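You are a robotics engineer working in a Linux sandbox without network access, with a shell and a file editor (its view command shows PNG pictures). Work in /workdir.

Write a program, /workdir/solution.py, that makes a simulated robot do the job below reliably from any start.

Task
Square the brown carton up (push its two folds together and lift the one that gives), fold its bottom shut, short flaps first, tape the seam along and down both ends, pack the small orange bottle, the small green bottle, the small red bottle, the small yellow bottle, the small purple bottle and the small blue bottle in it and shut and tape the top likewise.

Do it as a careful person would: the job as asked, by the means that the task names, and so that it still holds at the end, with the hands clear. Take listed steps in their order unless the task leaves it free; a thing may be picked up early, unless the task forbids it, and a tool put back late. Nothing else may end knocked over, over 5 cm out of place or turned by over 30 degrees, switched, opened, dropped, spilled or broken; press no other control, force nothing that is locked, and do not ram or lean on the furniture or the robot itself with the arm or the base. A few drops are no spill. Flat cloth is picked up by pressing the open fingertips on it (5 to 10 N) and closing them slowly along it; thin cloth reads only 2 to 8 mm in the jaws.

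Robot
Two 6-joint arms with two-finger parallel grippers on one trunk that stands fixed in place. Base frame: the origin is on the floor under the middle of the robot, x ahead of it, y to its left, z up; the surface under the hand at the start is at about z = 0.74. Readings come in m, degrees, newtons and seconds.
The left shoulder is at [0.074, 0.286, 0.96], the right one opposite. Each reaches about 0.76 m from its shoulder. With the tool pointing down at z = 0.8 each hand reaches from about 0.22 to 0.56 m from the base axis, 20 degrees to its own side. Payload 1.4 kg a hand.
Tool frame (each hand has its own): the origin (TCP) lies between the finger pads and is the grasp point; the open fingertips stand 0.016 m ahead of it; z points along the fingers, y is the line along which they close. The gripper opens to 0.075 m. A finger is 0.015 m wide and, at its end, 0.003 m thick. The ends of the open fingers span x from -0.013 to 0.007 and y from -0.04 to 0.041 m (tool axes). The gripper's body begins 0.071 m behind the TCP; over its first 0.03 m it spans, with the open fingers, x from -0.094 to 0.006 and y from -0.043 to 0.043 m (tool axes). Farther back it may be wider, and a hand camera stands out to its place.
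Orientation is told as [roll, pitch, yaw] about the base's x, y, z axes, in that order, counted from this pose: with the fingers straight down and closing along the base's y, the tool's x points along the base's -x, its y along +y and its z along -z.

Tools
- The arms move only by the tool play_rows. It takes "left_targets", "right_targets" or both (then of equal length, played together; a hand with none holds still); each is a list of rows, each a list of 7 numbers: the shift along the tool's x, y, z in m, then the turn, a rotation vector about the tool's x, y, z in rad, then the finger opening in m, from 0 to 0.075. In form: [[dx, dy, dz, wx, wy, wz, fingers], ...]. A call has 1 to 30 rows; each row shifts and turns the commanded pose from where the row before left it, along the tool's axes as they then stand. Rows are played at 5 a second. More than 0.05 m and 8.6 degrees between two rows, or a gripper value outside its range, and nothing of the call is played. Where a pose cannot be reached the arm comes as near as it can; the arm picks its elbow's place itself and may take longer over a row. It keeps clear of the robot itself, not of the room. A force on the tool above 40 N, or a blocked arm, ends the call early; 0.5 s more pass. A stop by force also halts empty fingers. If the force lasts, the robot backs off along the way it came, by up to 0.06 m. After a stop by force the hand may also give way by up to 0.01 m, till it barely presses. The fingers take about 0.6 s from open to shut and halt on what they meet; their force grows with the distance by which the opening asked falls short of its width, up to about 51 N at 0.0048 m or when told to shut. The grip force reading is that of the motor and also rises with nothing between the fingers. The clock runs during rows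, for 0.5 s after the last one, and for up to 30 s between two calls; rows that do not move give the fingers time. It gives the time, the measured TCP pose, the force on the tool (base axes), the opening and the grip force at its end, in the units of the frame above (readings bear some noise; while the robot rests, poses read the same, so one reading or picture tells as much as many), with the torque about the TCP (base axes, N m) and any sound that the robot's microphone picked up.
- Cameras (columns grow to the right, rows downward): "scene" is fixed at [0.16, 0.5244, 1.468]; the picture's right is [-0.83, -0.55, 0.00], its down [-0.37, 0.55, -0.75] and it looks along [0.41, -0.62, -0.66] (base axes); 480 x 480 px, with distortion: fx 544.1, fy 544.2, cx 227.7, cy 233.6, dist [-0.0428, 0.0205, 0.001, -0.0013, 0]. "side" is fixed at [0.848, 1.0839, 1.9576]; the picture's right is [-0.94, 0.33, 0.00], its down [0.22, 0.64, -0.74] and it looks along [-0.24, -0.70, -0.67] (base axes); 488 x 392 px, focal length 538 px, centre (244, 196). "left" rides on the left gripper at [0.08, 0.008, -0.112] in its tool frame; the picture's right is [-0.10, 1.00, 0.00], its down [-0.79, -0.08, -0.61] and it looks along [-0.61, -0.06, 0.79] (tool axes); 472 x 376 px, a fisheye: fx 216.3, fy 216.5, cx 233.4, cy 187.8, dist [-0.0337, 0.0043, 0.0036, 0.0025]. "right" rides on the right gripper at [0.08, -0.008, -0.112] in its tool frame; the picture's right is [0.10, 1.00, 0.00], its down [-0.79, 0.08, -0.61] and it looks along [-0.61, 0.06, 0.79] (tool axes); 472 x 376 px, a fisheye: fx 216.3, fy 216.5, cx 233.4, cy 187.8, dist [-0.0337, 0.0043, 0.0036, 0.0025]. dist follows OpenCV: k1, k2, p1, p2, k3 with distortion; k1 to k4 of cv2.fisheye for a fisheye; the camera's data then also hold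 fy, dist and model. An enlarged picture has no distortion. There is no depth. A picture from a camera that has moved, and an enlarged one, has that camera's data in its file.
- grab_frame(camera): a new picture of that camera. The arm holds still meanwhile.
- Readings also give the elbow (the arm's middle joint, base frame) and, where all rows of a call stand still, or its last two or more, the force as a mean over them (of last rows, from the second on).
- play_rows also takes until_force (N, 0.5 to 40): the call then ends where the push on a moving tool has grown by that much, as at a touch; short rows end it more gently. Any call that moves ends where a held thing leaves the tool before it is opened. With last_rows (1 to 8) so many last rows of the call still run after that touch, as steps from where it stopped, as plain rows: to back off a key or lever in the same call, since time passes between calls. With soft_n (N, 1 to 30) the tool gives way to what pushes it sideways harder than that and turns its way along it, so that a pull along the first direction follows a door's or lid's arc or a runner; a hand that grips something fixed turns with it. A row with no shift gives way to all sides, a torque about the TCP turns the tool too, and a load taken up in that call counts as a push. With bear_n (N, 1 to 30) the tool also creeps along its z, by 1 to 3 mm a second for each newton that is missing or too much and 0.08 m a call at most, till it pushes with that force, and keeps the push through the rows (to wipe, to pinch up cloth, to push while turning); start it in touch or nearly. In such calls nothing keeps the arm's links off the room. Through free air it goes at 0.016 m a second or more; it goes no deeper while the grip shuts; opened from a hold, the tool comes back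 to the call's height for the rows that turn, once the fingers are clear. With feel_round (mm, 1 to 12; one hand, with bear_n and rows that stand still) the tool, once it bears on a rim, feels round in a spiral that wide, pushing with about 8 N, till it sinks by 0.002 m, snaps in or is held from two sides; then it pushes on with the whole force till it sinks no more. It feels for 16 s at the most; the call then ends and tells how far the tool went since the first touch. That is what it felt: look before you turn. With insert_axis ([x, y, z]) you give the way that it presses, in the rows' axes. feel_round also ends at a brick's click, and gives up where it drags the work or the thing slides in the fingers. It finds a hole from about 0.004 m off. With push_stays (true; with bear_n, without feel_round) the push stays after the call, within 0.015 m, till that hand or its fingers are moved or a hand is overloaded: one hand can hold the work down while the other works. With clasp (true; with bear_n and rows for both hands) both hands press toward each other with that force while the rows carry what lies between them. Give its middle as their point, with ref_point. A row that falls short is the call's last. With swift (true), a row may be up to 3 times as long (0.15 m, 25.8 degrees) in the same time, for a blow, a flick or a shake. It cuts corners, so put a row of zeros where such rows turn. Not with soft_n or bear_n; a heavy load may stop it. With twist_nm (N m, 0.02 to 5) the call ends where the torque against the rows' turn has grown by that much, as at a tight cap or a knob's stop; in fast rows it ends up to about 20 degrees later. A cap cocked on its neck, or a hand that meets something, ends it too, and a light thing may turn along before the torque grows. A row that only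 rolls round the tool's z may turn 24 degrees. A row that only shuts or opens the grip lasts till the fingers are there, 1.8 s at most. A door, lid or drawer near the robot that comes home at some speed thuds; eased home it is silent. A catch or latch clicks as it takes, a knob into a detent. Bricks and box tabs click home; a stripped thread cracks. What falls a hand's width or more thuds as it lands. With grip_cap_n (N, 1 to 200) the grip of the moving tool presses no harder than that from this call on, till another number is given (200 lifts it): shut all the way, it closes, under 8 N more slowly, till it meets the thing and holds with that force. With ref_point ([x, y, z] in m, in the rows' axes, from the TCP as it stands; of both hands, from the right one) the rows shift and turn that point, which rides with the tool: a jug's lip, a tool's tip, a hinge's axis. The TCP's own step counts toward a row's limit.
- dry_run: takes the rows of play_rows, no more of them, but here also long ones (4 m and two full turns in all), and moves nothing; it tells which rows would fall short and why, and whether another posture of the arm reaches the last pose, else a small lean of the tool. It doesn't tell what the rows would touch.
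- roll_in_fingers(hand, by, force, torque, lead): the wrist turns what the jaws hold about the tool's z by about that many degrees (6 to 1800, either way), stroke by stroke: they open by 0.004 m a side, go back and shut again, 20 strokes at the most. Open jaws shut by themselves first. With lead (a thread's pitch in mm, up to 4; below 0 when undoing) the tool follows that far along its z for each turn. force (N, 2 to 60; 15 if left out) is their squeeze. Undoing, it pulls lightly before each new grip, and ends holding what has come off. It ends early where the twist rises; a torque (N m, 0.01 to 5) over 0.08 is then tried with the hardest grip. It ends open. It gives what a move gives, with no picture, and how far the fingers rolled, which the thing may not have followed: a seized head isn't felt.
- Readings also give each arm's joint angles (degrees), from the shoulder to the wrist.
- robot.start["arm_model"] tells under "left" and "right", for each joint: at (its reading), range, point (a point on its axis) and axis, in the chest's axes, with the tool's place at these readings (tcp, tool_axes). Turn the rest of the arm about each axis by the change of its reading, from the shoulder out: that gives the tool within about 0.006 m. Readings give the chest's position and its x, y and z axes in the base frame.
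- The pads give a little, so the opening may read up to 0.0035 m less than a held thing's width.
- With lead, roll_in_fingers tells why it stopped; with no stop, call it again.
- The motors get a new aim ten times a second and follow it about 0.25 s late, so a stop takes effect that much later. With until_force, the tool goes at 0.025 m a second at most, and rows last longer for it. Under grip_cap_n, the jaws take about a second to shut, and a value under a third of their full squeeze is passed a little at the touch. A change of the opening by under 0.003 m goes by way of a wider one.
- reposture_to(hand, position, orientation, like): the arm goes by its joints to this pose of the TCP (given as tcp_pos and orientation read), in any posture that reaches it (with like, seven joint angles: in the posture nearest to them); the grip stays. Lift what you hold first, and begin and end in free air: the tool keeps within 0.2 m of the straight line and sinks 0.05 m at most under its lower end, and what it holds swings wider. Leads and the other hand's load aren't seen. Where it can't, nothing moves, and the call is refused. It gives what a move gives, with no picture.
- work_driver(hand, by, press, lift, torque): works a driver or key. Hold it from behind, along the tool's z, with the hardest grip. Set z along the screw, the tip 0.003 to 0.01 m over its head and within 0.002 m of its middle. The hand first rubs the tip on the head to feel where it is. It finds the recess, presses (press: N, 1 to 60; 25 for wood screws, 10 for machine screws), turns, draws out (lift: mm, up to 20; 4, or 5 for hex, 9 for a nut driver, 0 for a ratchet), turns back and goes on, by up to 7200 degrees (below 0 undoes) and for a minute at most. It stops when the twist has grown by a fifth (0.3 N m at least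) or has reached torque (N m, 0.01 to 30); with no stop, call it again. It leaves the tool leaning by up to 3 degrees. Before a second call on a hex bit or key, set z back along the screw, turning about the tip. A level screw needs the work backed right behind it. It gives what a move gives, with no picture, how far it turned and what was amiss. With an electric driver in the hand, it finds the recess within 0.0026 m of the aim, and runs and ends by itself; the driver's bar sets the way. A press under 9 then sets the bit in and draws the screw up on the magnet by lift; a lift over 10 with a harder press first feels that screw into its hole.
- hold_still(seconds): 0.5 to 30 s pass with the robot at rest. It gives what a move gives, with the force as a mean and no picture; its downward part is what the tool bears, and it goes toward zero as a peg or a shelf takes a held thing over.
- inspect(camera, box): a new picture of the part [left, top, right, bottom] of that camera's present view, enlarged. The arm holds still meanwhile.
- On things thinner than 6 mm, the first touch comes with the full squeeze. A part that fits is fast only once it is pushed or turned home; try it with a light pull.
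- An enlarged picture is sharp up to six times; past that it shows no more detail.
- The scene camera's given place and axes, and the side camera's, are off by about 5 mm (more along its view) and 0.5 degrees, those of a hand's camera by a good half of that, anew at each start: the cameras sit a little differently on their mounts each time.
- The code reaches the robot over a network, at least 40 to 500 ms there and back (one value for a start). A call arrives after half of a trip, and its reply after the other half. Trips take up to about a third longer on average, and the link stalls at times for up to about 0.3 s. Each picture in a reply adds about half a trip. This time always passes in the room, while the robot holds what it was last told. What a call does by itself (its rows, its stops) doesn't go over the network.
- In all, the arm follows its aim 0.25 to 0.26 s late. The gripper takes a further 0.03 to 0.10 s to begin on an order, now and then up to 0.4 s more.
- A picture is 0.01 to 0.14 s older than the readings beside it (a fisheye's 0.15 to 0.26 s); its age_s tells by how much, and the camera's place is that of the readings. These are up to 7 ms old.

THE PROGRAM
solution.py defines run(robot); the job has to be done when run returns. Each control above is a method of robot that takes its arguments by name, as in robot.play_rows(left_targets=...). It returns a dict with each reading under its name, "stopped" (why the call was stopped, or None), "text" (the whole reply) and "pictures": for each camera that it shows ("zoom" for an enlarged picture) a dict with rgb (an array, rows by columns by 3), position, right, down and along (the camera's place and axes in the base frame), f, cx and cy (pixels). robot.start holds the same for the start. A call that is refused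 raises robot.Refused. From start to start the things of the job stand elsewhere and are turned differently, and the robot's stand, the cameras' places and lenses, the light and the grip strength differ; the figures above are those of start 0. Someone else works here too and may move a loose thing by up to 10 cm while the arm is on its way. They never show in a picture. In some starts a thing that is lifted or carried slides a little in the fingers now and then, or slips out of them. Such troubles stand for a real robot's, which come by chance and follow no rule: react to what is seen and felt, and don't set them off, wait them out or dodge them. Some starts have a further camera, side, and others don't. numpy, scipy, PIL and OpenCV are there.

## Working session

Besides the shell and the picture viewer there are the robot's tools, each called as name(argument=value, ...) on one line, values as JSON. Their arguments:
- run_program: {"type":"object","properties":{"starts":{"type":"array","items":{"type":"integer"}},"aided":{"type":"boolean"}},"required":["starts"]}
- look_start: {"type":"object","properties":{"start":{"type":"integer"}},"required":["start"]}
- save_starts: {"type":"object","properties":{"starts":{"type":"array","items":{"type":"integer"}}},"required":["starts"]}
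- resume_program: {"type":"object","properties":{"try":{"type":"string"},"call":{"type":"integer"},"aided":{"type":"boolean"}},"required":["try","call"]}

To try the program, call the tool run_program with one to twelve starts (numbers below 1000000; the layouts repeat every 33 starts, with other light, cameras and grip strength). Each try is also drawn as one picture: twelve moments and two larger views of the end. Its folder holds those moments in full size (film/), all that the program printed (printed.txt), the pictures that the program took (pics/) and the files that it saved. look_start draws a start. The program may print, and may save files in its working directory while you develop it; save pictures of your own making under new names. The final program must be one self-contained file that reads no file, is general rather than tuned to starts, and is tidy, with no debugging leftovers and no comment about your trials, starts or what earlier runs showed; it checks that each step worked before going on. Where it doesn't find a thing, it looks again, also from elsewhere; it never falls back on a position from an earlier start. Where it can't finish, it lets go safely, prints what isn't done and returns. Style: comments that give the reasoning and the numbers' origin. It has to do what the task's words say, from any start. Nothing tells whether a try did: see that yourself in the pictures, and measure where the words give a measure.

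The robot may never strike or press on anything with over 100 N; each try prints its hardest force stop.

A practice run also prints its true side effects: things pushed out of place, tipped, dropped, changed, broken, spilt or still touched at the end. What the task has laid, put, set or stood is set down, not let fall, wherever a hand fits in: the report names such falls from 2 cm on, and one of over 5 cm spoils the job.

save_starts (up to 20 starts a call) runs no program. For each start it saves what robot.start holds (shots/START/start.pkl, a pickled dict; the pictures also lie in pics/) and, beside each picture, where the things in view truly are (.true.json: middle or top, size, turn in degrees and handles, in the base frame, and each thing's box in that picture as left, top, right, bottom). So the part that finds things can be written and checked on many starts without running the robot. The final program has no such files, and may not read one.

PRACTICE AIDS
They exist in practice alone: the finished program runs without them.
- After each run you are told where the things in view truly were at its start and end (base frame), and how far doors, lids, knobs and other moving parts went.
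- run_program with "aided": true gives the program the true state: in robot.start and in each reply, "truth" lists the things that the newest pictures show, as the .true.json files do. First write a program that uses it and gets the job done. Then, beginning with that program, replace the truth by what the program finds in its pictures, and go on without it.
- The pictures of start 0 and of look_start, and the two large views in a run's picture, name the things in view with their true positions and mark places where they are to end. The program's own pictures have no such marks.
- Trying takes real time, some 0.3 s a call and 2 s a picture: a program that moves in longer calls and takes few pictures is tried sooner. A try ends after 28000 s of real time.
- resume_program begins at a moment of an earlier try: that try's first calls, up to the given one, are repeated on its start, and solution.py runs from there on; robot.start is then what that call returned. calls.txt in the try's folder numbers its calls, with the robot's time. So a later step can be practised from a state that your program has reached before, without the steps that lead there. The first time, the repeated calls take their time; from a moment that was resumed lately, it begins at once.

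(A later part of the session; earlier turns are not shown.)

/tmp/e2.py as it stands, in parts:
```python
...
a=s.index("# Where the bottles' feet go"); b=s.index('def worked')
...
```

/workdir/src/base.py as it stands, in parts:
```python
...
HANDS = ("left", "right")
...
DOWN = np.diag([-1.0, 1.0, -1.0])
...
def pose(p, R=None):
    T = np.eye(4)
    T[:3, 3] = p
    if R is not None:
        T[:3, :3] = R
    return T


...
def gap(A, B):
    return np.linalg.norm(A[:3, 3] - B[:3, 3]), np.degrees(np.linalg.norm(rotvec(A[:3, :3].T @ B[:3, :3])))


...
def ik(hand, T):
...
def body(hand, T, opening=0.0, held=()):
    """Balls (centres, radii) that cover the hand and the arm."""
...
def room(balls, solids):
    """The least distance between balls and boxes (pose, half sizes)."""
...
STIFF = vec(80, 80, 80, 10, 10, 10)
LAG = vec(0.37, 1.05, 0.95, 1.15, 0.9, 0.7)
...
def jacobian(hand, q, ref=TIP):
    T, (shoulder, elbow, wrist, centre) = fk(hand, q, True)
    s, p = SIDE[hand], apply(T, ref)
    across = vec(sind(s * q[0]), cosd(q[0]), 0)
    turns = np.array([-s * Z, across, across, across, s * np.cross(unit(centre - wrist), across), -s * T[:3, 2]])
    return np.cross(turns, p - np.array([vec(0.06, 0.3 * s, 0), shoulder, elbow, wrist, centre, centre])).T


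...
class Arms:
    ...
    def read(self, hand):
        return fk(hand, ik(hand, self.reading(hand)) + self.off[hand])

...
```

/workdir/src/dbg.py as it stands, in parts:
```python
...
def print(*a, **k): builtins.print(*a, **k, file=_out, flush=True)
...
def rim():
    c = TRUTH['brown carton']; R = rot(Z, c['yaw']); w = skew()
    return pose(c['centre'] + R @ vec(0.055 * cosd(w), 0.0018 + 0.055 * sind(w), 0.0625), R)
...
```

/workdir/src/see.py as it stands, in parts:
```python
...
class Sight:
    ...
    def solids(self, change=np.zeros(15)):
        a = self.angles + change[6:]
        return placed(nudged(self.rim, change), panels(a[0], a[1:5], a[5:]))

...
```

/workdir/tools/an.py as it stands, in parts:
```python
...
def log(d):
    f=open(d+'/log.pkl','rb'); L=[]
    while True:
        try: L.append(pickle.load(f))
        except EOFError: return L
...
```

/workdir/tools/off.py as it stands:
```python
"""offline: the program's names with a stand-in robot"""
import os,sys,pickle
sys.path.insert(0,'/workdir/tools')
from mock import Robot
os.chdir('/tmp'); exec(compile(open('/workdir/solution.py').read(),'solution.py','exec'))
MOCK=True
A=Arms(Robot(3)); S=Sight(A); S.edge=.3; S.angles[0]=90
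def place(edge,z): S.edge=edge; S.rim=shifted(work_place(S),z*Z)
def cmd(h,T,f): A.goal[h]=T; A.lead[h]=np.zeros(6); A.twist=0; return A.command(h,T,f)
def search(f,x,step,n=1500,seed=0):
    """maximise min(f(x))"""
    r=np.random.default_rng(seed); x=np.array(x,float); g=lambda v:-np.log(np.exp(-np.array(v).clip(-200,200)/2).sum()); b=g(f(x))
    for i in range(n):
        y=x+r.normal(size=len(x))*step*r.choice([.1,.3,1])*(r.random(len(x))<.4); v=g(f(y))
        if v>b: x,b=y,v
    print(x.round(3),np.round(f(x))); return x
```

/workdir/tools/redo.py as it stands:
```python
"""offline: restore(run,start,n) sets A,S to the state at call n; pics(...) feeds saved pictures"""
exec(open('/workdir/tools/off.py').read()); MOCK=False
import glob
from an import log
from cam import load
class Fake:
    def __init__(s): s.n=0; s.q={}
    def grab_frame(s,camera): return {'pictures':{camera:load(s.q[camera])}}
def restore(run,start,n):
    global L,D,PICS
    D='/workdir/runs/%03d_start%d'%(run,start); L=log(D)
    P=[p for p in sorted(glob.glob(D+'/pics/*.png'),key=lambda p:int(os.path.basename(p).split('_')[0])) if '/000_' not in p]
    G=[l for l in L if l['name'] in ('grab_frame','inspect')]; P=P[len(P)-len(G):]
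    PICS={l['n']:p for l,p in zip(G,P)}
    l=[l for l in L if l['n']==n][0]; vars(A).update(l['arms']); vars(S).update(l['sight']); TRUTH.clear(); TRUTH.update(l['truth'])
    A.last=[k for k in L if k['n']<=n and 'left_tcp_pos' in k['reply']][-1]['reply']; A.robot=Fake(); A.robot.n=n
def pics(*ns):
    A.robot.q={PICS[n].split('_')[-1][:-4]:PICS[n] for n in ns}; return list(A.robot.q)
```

View /workdir/v/a.png

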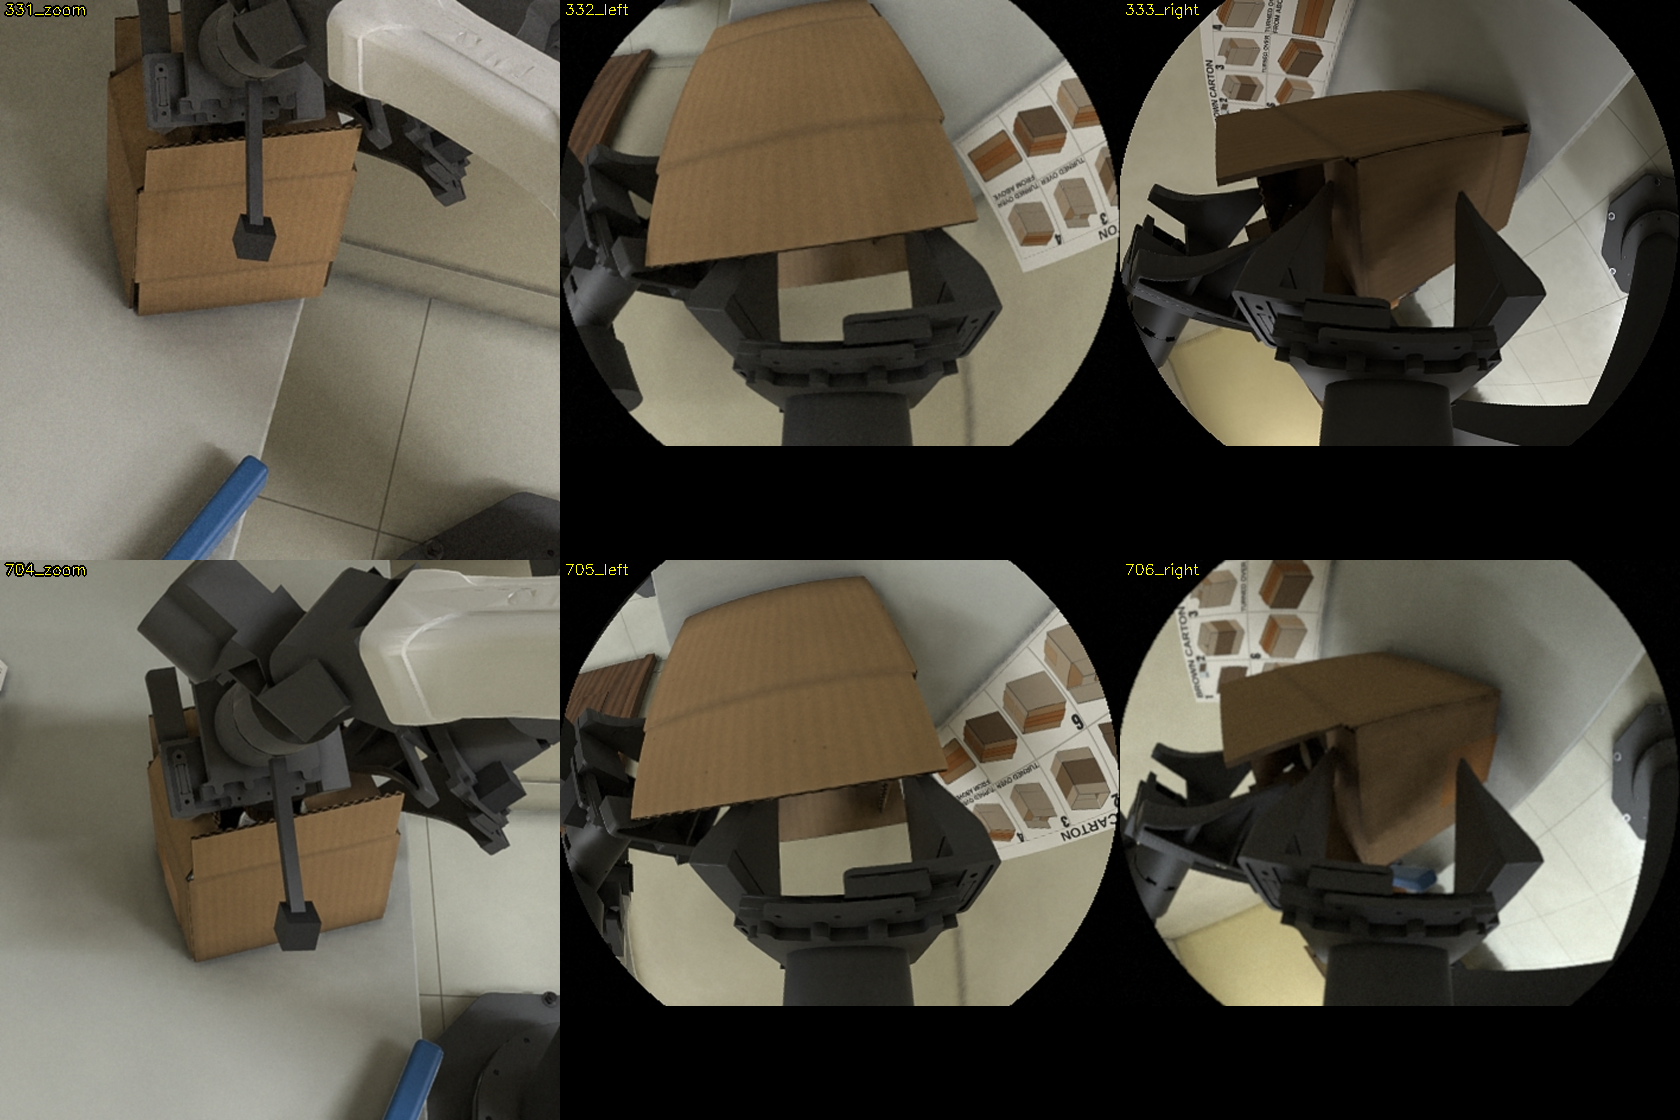

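```bash
cd /workdir/tools; cat > /tmp/p6.py <<'E'
exec(open('/workdir/tools/redo.py').read())
def pair(a,b):
    d=np.linalg.norm(a[0][:,None]-b[0],axis=2)-a[1][:,None]-b[1]; i,j=np.unravel_index(d.argmin(),d.shape); return '%d:%d/%d'%(d[i,j]*1000,i,j)
import re
for st in (26,7,3):
  for l in open('/workdir/runs/055_start%d/out.txt'%st):
    if l.startswith('ready'): k=l[6]
    if l.startswith('fold') and k=='2':
        n=int(re.search(r'#(\d+)',l).group(1)); restore(55,st,n)
        B=[body(h,A.read(h),.075) for h in HANDS]; W=S.solids()
        q=[np.array(A.last[h+'_joint angles'])[[0,1,3,4,5,6]] for h in HANDS]
        tq=[np.radians(ik(h,A.cmd[h])-qq)*STIFF for h,qq in zip(HANDS,q)]
        F=[np.linalg.lstsq(jacobian(h,qq).T/STIFF[:,None]/LAG[:,None],t/STIFF/LAG,rcond=None)[0]@S.rim[:3,:3] for h,qq,t in zip(HANDS,q,tq)]
        print(st,n,l[:22],pair(*B),'leftflap %.0f rightflap %.0f'%(room(B[0],W[10:11])*1000,room(B[0],W[7:8])*1000),F[0].round(1),F[1].round(1),tq[0].round(2))
E
python3 - < /tmp/p6.py
```

```text
26 189 fold 31 14 [-14.  40.] 53:0/8 leftflap 17 rightflap 66 [ 4.5  0.7 -1.5] [-4.3  0.2 -4.6] [ 2.09 -0.1   2.06  0.48 -0.69  0.36]
26 192 fold 42 35 [-16.  37.] 42:0/8 leftflap 15 rightflap 63 [ 4.7  0.5 -1.5] [-3.8  0.3 -4.6] [ 2.27 -0.27  2.25  0.47 -0.68  0.41]
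26 195 fold 63 53 [-18.  34.] 32:0/8 leftflap 10 rightflap 61 [ 2.5  2.9 -7.3] [-2.5  0.3 -4.5] [ 1.16  3.29  2.52  0.37 -0.54  0.28]
26 198 fold 81 82 [-17.  33.] 26:8/10 leftflap 6 rightflap 59 [ 0.9  1.8 -5.9] [-1.6  0.3 -4.4] [-0.32  3.01  2.65  0.25 -0.33  0.19]
26 201 fold 95 94 [-17.  32.] 25:8/8 leftflap 3 rightflap 57 [ 0.5  2.1 -6.6] [-1.7  0.3 -4.4] [-0.66  3.68  2.7   0.24 -0.35  0.08]
26 218 fold 77 86 [-18.  38.] 22:8/10 leftflap 7 rightflap 58 [ 0.4  1.5 -4.9] [-1.6  0.4 -4.2] [-0.21  2.76  1.48  0.19 -0.15  0.18]
26 221 fold 95 93 [-17.  39.] 21:8/8 leftflap 3 rightflap 58 [ 0.4  1.8 -5.7] [-0.9  0.2 -3.7] [-0.5   3.09  2.21  0.2  -0.27  0.04]
26 654 fold 30 18 [-17.  35.] 50:0/8 leftflap 15 rightflap 53 [ 5.5 -0.1  0. ] [-3.9 -0.3 -4.4] [ 2.3  -0.87  2.32  0.81 -0.68  0.39]
26 657 fold 46 23 [-16.  34.] 48:0/8 leftflap 13 rightflap 53 [ 5.2  1.5 -3.7] [-2.8 -0.3 -4. ] [ 2.68  1.22  2.35  0.9  -0.72  0.35]
26 660 fold 51 29 [-16.  32.] 45:8/10 leftflap 12 rightflap 52 [ 4.1  3.1 -7.5] [-2.5 -0.3 -4. ] [ 2.35  3.92  2.14  0.85 -0.73  0.35]
26 663 fold 57 31 [-16.  30.] 44:8/8 leftflap 12 rightflap 50 [ 3.7  3.2 -8.2] [-2.2 -0.3 -4. ] [ 2.03  4.28  2.55  0.81 -0.71  0.34]
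26 735 fold 39 32 [-17.  37.] 44:0/8 leftflap 15 rightflap 53 [ 4.4  0.1 -0.2] [-4.9  0.3 -5.1] [ 1.94 -0.84  2.4   0.54 -0.58  0.39]
26 738 fold 60 47 [-18.  33.] 35:0/8 leftflap 11 rightflap 52 [ 2.6  2.5 -6.6] [-3.7  0.3 -5.1] [ 1.32  3.23  2.34  0.51 -0.5   0.31]
26 741 fold 75 70 [-17.  31.] 30:8/8 leftflap 8 rightflap 52 [ 1.2  1.  -5.5] [-2.   0.2 -4.6] [-0.09  3.76  1.56  0.48 -0.26  0.22]
26 744 fold 95 95 [-17.  31.] 25:8/8 leftflap 3 rightflap 47 [ 0.9  1.  -5.3] [-1.9  0.3 -4.5] [-0.39  4.04  1.38  0.4  -0.27  0.12]
26 755 fold 78 79 [-14.  42.] 22:8/10 leftflap 10 rightflap 48 [ 0.2  0.6 -4. ] [-1.9  0.3 -4.4] [-0.48  3.19  0.71  0.25 -0.08  0.16]
26 758 fold 95 98 [-14.  42.] 16:8/8 leftflap 4 rightflap 44 [ 0.3  0.4 -3.7] [-1.3  0.1 -4.1] [-0.83  3.48  0.87  0.27 -0.18  0.07]
7 284 fold 31 14 [-17.  36.] 51:0/8 leftflap 16 rightflap 61 [ 4.3  1.2 -0.5] [-7.   0.5 -6.3] [ 2.61 -2.17  3.96  0.31 -0.63  0.39]
7 287 fold 42 31 [-16.  37.] 43:0/8 leftflap 13 rightflap 60 [ 5.2  0.5 -1.5] [-6.6  0.6 -6.3] [ 2.77 -0.29  2.42  0.66 -0.68  0.43]
7 290 fold 59 36 [-17.  36.] 41:0/8 leftflap 14 rightflap 59 [ 4.2  1.6 -3.4] [-5.5  0.7 -6.2] [ 2.55  0.08  3.83  0.46 -0.63  0.41]
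7 293 fold 64 43 [-18.  35.] 37:0/8 leftflap 12 rightflap 59 [ 3.8  1.  -2.7] [-5.   0.7 -6.1] [ 1.83  0.72  2.64  0.51 -0.64  0.33]
7 296 fold 71 50 [-19.  33.] 33:8/10 leftflap 9 rightflap 58 [ 2.6  2.2 -6.4] [-3.8  0.5 -5.5] [ 1.21  3.63  2.52  0.48 -0.56  0.29]
7 360 fold 53 47 [-12.  37.] 37:0/8 leftflap 18 rightflap 54 [ 3.3  0.  -0.7] [-7.3  0.6 -7.3] [ 1.23 -0.21  2.02  0.45 -0.5   0.29]
7 363 fold 75 60 [-10.  30.] 36:8/8 leftflap 15 rightflap 51 [ 1.7  0.8 -4.6] [-5.9  0.5 -7.1] [ 0.15  3.3   1.97  0.47 -0.4   0.25]
7 366 fold 88 59 [-10.  19.] 43:8/8 leftflap 11 rightflap 50 [ 2.3  1.1 -5.7] [-6.4  0.6 -7.5] [ 0.38  4.35  1.88  0.66 -0.54  0.19]
7 369 fold 87 48 [-13.  11.] 51:8/8 leftflap 8 rightflap 50 [ 3.1 -1.  -3.7] [-5.8  0.7 -7.1] [ 0.25  4.53 -0.38  0.99 -0.45  0.32]
7 409 fold 59 60 [-17.  34.] 36:0/8 leftflap 13 rightflap 57 [ 3.   0.  -0.5] [-7.6  1.  -7.7] [ 1.2  -0.54  2.11  0.38 -0.44  0.29]
7 412 fold 88 83 [-16.  34.] 33:8/8 leftflap 5 rightflap 55 [ 0.9  1.1 -4.6] [-6.4  0.9 -7.6] [-0.26  3.22  2.23  0.25 -0.32  0.18]
7 415 fold 95 96 [-16.  34.] 31:8/8 leftflap 3 rightflap 53 [ 0.7  0.5 -4.7] [-6.3  1.  -7.5] [-0.51  4.02  1.3   0.37 -0.22  0.14]
7 428 fold 78 79 [-17.  36.] 32:8/10 leftflap 10 rightflap 55 [ 0.7  0.9 -3.4] [-5.7  1.  -7. ] [-0.27  2.55  1.4   0.15 -0.25  0.19]
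7 431 fold 95 96 [-18.  36.] 30:8/8 leftflap 3 rightflap 54 [ 0.3  1.  -4.3] [-5.6  0.9 -6.9] [-0.61  3.3   1.81  0.16 -0.26  0.06]
3 206 fold 30 15 [-12.  38.] 53:0/8 leftflap 17 rightflap 63 [ 5.   0.9 -1.6] [-3.7  0.1 -4.2] [ 2.79 -0.44  2.31  0.48 -0.71  0.35]
3 209 fold 43 32 [-17.  36.] 41:0/8 leftflap 16 rightflap 60 [ 5.   0.5 -2.2] [-3.   0.2 -4. ] [ 2.82  0.03  2.28  0.54 -0.67  0.41]
3 212 fold 60 53 [-17.  34.] 33:8/10 leftflap 11 rightflap 60 [ 3.2  2.9 -7.7] [-2.1  0.1 -4.1] [ 1.9   3.13  2.59  0.43 -0.61  0.29]
3 215 fold 81 83 [-16.  32.] 26:8/10 leftflap 7 rightflap 55 [ 1.6  1.9 -6.8] [-1.   0.2 -3.8] [ 0.33  2.93  2.74  0.37 -0.39  0.22]
3 218 fold 95 96 [-16.  31.] 24:8/8 leftflap 3 rightflap 53 [ 1.1  2.  -7.3] [-1.   0.2 -3.8] [-0.1   3.56  2.52  0.33 -0.38  0.14]
3 231 fold 79 85 [-18.  38.] 19:8/10 leftflap 7 rightflap 56 [ 0.7  2.1 -5.9] [-1.1  0.2 -3.8] [ 0.25  2.53  1.99  0.13 -0.19  0.2 ]
3 234 fold 95 96 [-18.  38.] 19:8/10 leftflap 2 rightflap 56 [ 0.8  1.9 -6.4] [-1.   0.2 -3.7] [-0.22  3.13  2.21  0.25 -0.33  0.1 ]
3 640 fold 30 21 [-15.  38.] 42:0/8 leftflap 17 rightflap 55 [ 5.1  1.2 -2.1] [-3.   0.1 -5. ] [ 2.76 -0.32  2.58  0.75 -0.65  0.36]
3 643 fold 49 43 [-16.  35.] 29:0/8 leftflap 14 rightflap 51 [ 3.9  2.3 -5.1] [-2.1  0.1 -5. ] [ 2.1   1.77  2.53  0.61 -0.66  0.28]
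3 646 fold 71 65 [-15.  33.] 21:0/8 leftflap 11 rightflap 49 [ 1.9  3.3 -8.4] [-0.6  0.1 -4.8] [ 1.33  3.55  2.67  0.37 -0.4   0.25]
3 649 fold 93 98 [-15.  33.] 15:8/8 leftflap 3 rightflap 45 [ 1.5  1.7 -5.7] [-0.3  0.1 -4.7] [ 0.07  3.52  2.09  0.32 -0.41  0.16]
3 662 fold 80 80 [-17.  40.] 13:8/10 leftflap 8 rightflap 49 [ 0.2  2.1 -5.8] [ 0.2 -0.  -4.3] [ 0.11  2.95  1.76  0.08 -0.13  0.16]
3 665 fold 95 92 [-17.  39.] 13:8/10 leftflap 3 rightflap 49 [ 0.3  2.6 -7.3] [ 0.2  0.  -4.3] [ 0.03  4.06  1.72  0.14 -0.23  0.05]
```

```bash
cd /workdir/tools; ./o 55 7 2shut | grep -vE "spot#|refind" | sed -E 's/ \[[-0-9. ]+\]( \[[-0-9. ]+\])?$//' | sed -n '/^held/,$p' | cut -c1-190 | grep -v "^!!" | head -48
```

```text
held #499 | l e(-1 3 -2; 1 0 0) F(-.6 .7 -.4) | r e(-0 -4 -11; -2 0 0) F(1.4 .5 10.2) w74.0 | C [.454 .044 .858] y-155 t90 bB89 W86 fB90 lB90 rB90
 look#501 sl q0.77 K(.472 -.010 .920; -156) 87 90 90 88 90 err(-3 -1 0; -1)
 gun [-.007 . . ] -1
lifted #513 | l e(-3 1 -2; 0 1 0) F(-.1 -.1 -5.4) w21.6 | C [.454 .045 .858] y-155 t90 bB88 W86 fB90 lB90 rB90 | G [.432 .33 .797] y68 t1
 look#515 sr q0.81 K(.471 -.009 .920; -156) 87 90 90 88 90 err(-3 -1 -1; -1)
roll [-93. 2. -60.] #526 | l e(2 2 0; 0 0 0) F(-6.4 .3 -3.0) w21.6 | C [.453 .045 .858] y-155 t90 bB88 W86 fB90 lB90 rB90 | G [.29 -.087 .964] y25 t89
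roll [-97. 16. -54.] #532 | l e(-0 0 0; 0 0 0) F(1.2 .4 -3.7) w21.6 | C [.454 .045 .858] y-154 t90 bB77 W86 fB82 lB89 rB89 | G [.29 -.079 .971] y33 t86
 twist 533 17
 twist 535 17
 twist 537 17
roll [-94. 30. -46.] #538 | l e(-0 0 0; 0 0 0) F(-1.2 .1 -3.9) w21.6 | C [.455 .045 .858] y-153 t90 bB83 W86 fB86 lB89 rB89 | G [.289 -.072 .979] y40 t83
 > the right forearm leant on something up to 7 N
 parted 542
 parted 548
roll [-92. 35. -46.] #548 | l e(-0 0 0; 0 0 0) F(-.1 .1 -8.4) w21.6 | C [.456 .043 .858] y-152 t90 bB80 W86 fB84 lB89 rB89 | G [.294 -.066 .983] y43 t83
 > the right forearm leant on something up to 7 N
 parted 554
roll [-71. -3. 43.] #554 | l e(1 -3 22; -5 -1 -1) F(-1.7 1.4 -5.1) w21.6 | C [.46 .035 .858] y-152 t90 bB89 W87 fB90 lB90 rB90 | G [.34 -.056 1.09] y-2 t94
 > the right forearm leant on something up to 6 N
roll [-102. 19. -31.] #556 | l e(-41 3 -46; 2 9 -3) F(-.1 -.4 -4.3) w21.6 | C [.46 .036 .858] y-152 t90 bB90 W87 fB90 lB90 rB90 | G [.326 -.061 1.025] y82 t84
roll [-92. 34. -65.] #558 | l e(-52 14 -80; 5 17 -2) F(-3.5 1.2 -4.8) w21.6 | C [.46 .036 .858] y-152 t90 bB90 W87 fB90 lB90 rB90 | G [.346 -.052 .989] y126 t79
roll [-29. 7. -45.] #566 | l e(-18 0 -60; 3 11 0) F(-1.4 .6 -4.1) w21.6 | C [.578 -.137 .855] y177 t180 fB52 lB88 W87 rB88 | G [.44 -.031 1.011] y175 t82
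roll [ 15. -5. -34.] #568 | l e(-4 -7 -50; 2 8 0) F(-3.0 .8 -4.1) w21.6 | C [.578 -.137 .855] y177 t180 fB52 lB88 W87 rB88 | G [.502 -.009 1.018] y-169 t85
roll [ 67. -24. -23.] #569 | l e(29 -13 -39; 1 1 0) F(-2.7 .5 -4.2) w21.6 | C [.578 -.137 .855] y177 t180 fB52 lB88 W87 rB88 | G [.581 .022 1.019] y-157 t89
roll [ 86. -20. -25.] #570 | l e(29 -9 -41; 0 -6 -1) F(-3.9 .3 -5.0) w21.6 | C [.578 -.137 .855] y177 t180 fB52 lB88 W87 rB88 | G [.62 .052 1.0] y-155 t92
roll [ 83. -6. -30.] #574 | l e(5 -5 -46; 0 -4 0) F(-1.3 .1 -4.7) w21.6 | C [.578 -.137 .855] y177 t180 W87 fB52 rB88 | G [.616 .065 .986] y-155 t92
roll [102. -10. 4.] #575 | l e(2 -10 -4; -2 -5 0) F(-3.7 .6 -5.0) w21.6 | C [.578 -.137 .855] y177 t180 W87 fB52 rB88 | G [.632 .074 1.021] y-153 t94
roll [ 82. -10. -8.] #576 | l e(-12 -17 7; -4 -3 -2) F(2.3 .0 -2.9) w21.6 | C [.578 -.137 .855] y177 t180 W87 fB52 rB88 | G [.622 .069 1.005] y-155 t94
roll [25. -9. 15.] #577 | l e(-61 -37 33; -5 7 -10) F(-3.0 .2 -3.8) w21.6 | C [.578 -.137 .855] y177 t180 W87 fB52 rB88 | G [.595 .036 1.013] y-165 t93
roll [ 18. -1. -42.] #578 | l e(-70 -33 3; -5 10 -11) F(-.6 -.4 -2.3) w21.6 | C [.581 -.138 .857] y175 t179 fB52 fT4 rB88 W87 | G [.588 .037 .951] y-166 t92
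roll [ 20. . -67.] #579 | l e(-69 -31 0; -5 9 -11) F(1.0 -.4 -3.1) w21.6 | C [.58 -.14 .855] y175 t180 fB52 rB88 W87 | G [.584 .038 .928] y-166 t92
roll [ 88. -22. -97.] #580 | l e(-16 -31 -15; -4 1 -4) F(2.2 -1.1 -5.6) w21.6 | C [.597 -.147 .855] y168 t180 W87 fB52 rB88 | G [.611 .047 .92] y-157 t94
roll [ 112. -22. -103.] #581 | l e(-13 -30 -19; -4 1 -3) F(3.9 -1.3 -5.2) w21.6 | C [.597 -.147 .855] y168 t180 W87 fB52 rB88 | G [.611 .052 .924] y-154 t94
roll [ 136. -22. -108.] #582 | l e(-13 -30 -21; -4 1 -3) F(2.6 .1 -6.2) w21.6 | C [.597 -.147 .855] y168 t180 W87 fB52 rB88 | G [.61 .052 .925] y-152 t93
roll [ 162. -24. -105.] #583 | l e(-12 -31 -16; -4 0 -3) F(-3.0 .1 -3.8) w21.6 | C [.597 -.147 .855] y168 t180 W87 fB52 rB88 | G [.62 .054 .93] y-150 t94
roll [ 182. -26. -108.] #584 | l e(-10 -33 -17; -4 0 -3) F(.1 .2 -5.5) w21.6 | C [.597 -.147 .855] y168 t180 W87 fB52 rB88 | G [.626 .056 .927] y-147 t94
roll [ 205. -27. -114.] #585 | l e(-7 -33 -21; -4 0 -3) F(3.0 -.3 -4.5) w21.6 | C [.597 -.147 .855] y168 t180 W87 fB52 rB88 | G [.625 .056 .916] y-131 t94
put #596 | l e(-0 -2 -1; -1 0 0) F(-.0 .1 .0) w59.6 | C [.597 -.147 .855] y168 t180 bB45 fB52 rB88 W87
 heard r
 look#603 sr q0.51 K(.581 -.094 .920; 168) 87 90 90 89 94 err(-31 -2 3; 0)
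Trouble: the strip of tape is broken or too short.
end #603 | l e(-6 -9 -21; -4 3 0) F(.4 1.3 .5) w74.8 | r e(-8 0 2; 0 0 0) F(.6 .2 .4) w74.4 | C [.597 -.147 .855] y168 t180 bB45 fB52 lB88 rB88 W87
 look#612 s q0.41 K(.587 -.096 .920; 171) 83 88 91 85 50 err(-26 -4 3; 3)
 look#617 slr q0.43 K(.587 -.093 .920; 177) 75 94 93 91 67 err(-27 0 3; 9)
 look#623 sr q0.42 K(.589 -.094 .920; 177) 75 94 93 91 67 err(-25 -1 3; 9)
 limit left
Trouble: a pose was out of reach.
end #628 | l e(-0 0 0; 0 0 0) F(-.2 .0 -1.0) w74.8 | r e(-4 3 0; 0 1 0) F(.8 .4 .4) w74.4 | C [.597 -.147 .855] y168 t180 W87 fB52
```

View /workdir/runs/055_start7/film.png

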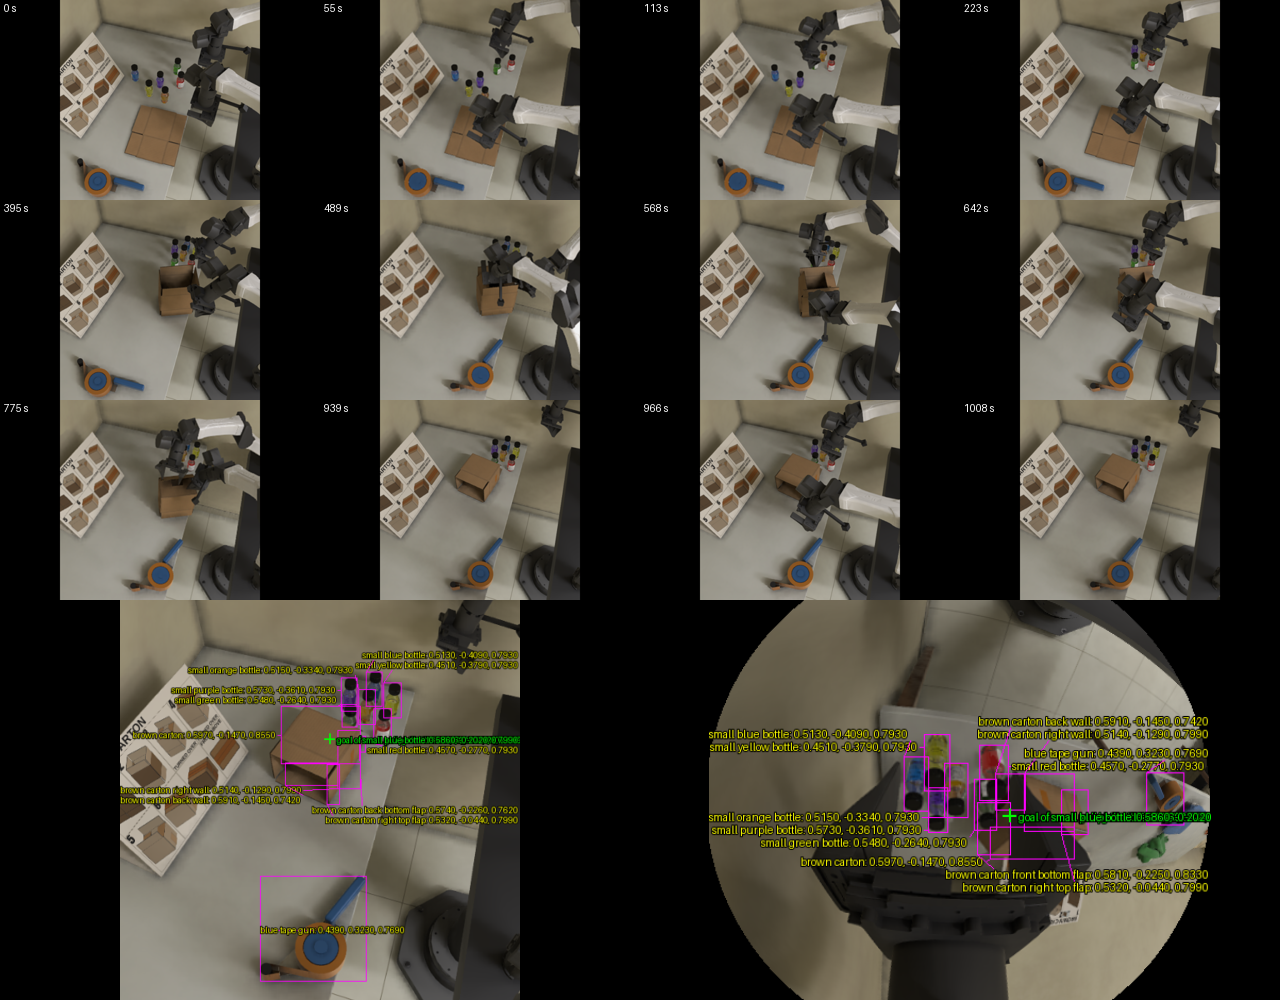

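```bash
cd /workdir/tools; cat > /tmp/p7.py <<'E'
exec(open('/workdir/tools/redo.py').read())
import re
def rd(r,h): return pose(r[h+"_tcp_pos"], Rotation.from_euler("xyz", r[h+"_orientation"], degrees=True).as_matrix() @ DOWN)
res=[]
for d in sorted(glob.glob('/workdir/runs/05[0345]_start*')):
    L=log(d); prev=None
    for l in L:
        if l['name']=='play_rows' and prev is not None:
            st=l['reply']['stopped'] or ''; m=re.search(r'row (\d+) \((\w+)',st)
            for h in HANDS:
                rows=l['args'].get(h+'_targets')
                if not rows: continue
                T=T0=l['arms']['cmd'][h]; k=int(m.group(1)) if m else len(rows)
                for r in rows[:k]: T=T@pose(r[:3],Rotation.from_rotvec(r[3:6]).as_matrix())
                R=rd(l['reply'],h); g=gap(T,R); b=bool(m and m.group(2)==h and 'blocked' in st)
                if b or (not m and (g[0]>.075 or g[1]>16.5)):
                    res.append((b,d[-11:],l['n'],h[0],k,len(rows),round(g[0]*1000),round(g[1],1),'moved',round(gap(R,rd(prev,h))[0]*1000),'cmd',round(gap(T,T0)[0]*1000),'g0',round(gap(T0,rd(prev,h))[0]*1000),(ik(h,T)-ik(h,R)).round(),'held' if len(l['arms']['held'][h]) else ''))
        if 'left_tcp_pos' in l['reply']: prev=l['reply']
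for r in res:
    if r[0]: print(*r)
print(len(res))
for r in sorted([r for r in res if not r[0]],key=lambda r:-r[6])[:8]: print(*r)
for r in sorted([r for r in res if not r[0]],key=lambda r:-r[7])[:8]: print(*r)
for r in [r for r in res if not r[0] and r[-1]][:14]: print(*r)
E
python3 - < /tmp/p7.py
```

```text
True 054_start26 490 l 8 8 83 17.7 moved 16 cmd 31 g0 69 [-1. -2. -4. -9.  4. -5.] held
True 054_start26 491 l 4 4 74 16.3 moved 9 cmd 83 g0 0 [-1. -0. -3. -9.  4. -5.] held
True /054_start7 162 r 20 20 108 18.2 moved 9 cmd 1 g0 100 [ 0.  5.  3. 11.  2. -2.] 
True /054_start7 164 r 4 4 106 18.0 moved 2 cmd 108 g0 0 [ 0.  5.  3. 11.  2. -2.] 
True /055_start7 528 l 7 7 99 19.0 moved 8 cmd 49 g0 62 [-2. -3. -3. -9.  5. -7.] held
True /055_start7 530 l 4 4 87 17.0 moved 5 cmd 92 g0 0 [-2. -2. -3. -8.  4. -6.] held
True /055_start7 532 l 4 4 82 15.9 moved 5 cmd 77 g0 0 [-2. -2. -3. -8.  4. -6.] held
True /055_start7 534 l 7 10 99 17.2 moved 6 cmd 101 g0 0 [-1. -3. -5. -7.  3. -5.] held
True /055_start7 536 l 7 7 108 19.5 moved 7 cmd 115 g0 0 [-1. -3. -6. -9.  4. -7.] held
True /055_start7 538 l 5 5 99 19.0 moved 3 cmd 98 g0 0 [ -1.  -3.  -3. -11.   3.  -6.] held
True /055_start7 542 l 7 18 93 15.2 moved 9 cmd 90 g0 0 [-1. -4. -4. -7. -0.  0.] held
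201
False /050_start2 321 r 22 22 518 142.0 moved 508 cmd 513 g0 509 [ 50. -33.  54.  42.  46. 209.] 
False /050_start2 366 l 28 28 506 154.0 moved 498 cmd 499 g0 503 [ -84.   30. -343.  127.   35.   76.] 
False /050_start2 330 l 22 22 486 129.4 moved 474 cmd 481 g0 475 [101. -33.  33. -12.   2. -48.] 
False /050_start2 331 r 17 17 377 87.9 moved 361 cmd 373 g0 367 [  13.   69. -275.  -84.   17. -216.] 
False /050_start2 327 r 15 15 355 45.9 moved 338 cmd 346 g0 345 [ -27.   21. -146.   46.   26.  -13.] 
False /050_start2 312 r 17 17 354 92.7 moved 347 cmd 349 g0 350 [172. -34.  -4.  40. -13. -98.] 
False /050_start2 323 r 26 26 326 115.2 moved 330 cmd 331 g0 336 [  22.   52. -134.   96.  -20.  104.] 
False /050_start2 313 l 30 30 324 109.4 moved 337 cmd 345 g0 358 [ -58.  -25.   51. -124.   30.  214.] held
False /050_start2 202 r 30 30 220 174.2 moved 169 cmd 168 g0 165 [  39.  -10.   45.  -77.    8. -150.] 
False /050_start2 325 l 30 30 223 163.7 moved 279 cmd 284 g0 392 [  54.  -17.  -13.   42.    6. -109.] 
False /050_start2 366 l 28 28 506 154.0 moved 498 cmd 499 g0 503 [ -84.   30. -343.  127.   35.   76.] 
False /050_start2 321 r 22 22 518 142.0 moved 508 cmd 513 g0 509 [ 50. -33.  54.  42.  46. 209.] 
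False /050_start2 330 l 22 22 486 129.4 moved 474 cmd 481 g0 475 [101. -33.  33. -12.   2. -48.] 
False /050_start2 237 r 30 30 51 120.8 moved 48 cmd 47 g0 52 [   8.  -23.   57.  -56.   10. -106.] 
False /050_start2 275 l 30 30 283 116.3 moved 376 cmd 388 g0 420 [120.  36.  -2. 122. -70. -62.] held
False /050_start2 323 r 26 26 326 115.2 moved 330 cmd 331 g0 336 [  22.   52. -134.   96.  -20.  104.] 
False /050_start2 275 l 30 30 283 116.3 moved 376 cmd 388 g0 420 [120.  36.  -2. 122. -70. -62.] held
False /050_start2 276 l 24 24 258 75.3 moved 288 cmd 289 g0 279 [ -5.  30.   7.  11. -55. -60.] held
False /050_start2 281 l 5 5 89 20.3 moved 15 cmd 43 g0 63 [ -6.  -3.  -2.  -6.   6. -13.] held
False /050_start2 283 l 7 7 110 15.9 moved 28 cmd 45 g0 93 [-1. -5. -9.  2.  6. -7.] held
False /050_start2 284 l 7 7 89 13.4 moved 22 cmd 23 g0 88 [-1. -4. -7.  1.  5. -6.] held
False /050_start2 285 l 9 9 91 13.0 moved 42 cmd 33 g0 96 [ -4.  -2. -10.   2.  -8.   8.] held
False /050_start2 287 l 5 5 139 28.9 moved 10 cmd 97 g0 50 [-2.  3.  6. 16. -4.  8.] held
False /050_start2 293 l 18 18 96 17.0 moved 86 cmd 93 g0 89 [-14.  17. -11.  -7. -13.  18.] held
False /050_start2 294 l 15 15 77 10.2 moved 68 cmd 71 g0 74 [ -9.  14. -12.  -2.  -8.  10.] held
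False /050_start2 295 l 28 28 165 23.8 moved 148 cmd 152 g0 161 [ -6.  40. -37. -11.  -4.  31.] held
False /050_start2 302 l 3 3 54 23.9 moved 3 cmd 23 g0 31 [  3.   1.  -3.   7. -10.  15.] held
False /050_start2 306 l 6 6 98 25.1 moved 15 cmd 64 g0 50 [  0. -13.   5.  -6.   7. -11.] held
False /050_start2 307 l 9 9 61 21.7 moved 30 cmd 32 g0 63 [  3. -12.   9.  -5.   3. -15.] held
False /050_start2 308 l 9 9 55 21.8 moved 31 cmd 31 g0 60 [  4. -11.  10.  -6.   4. -16.] held
```

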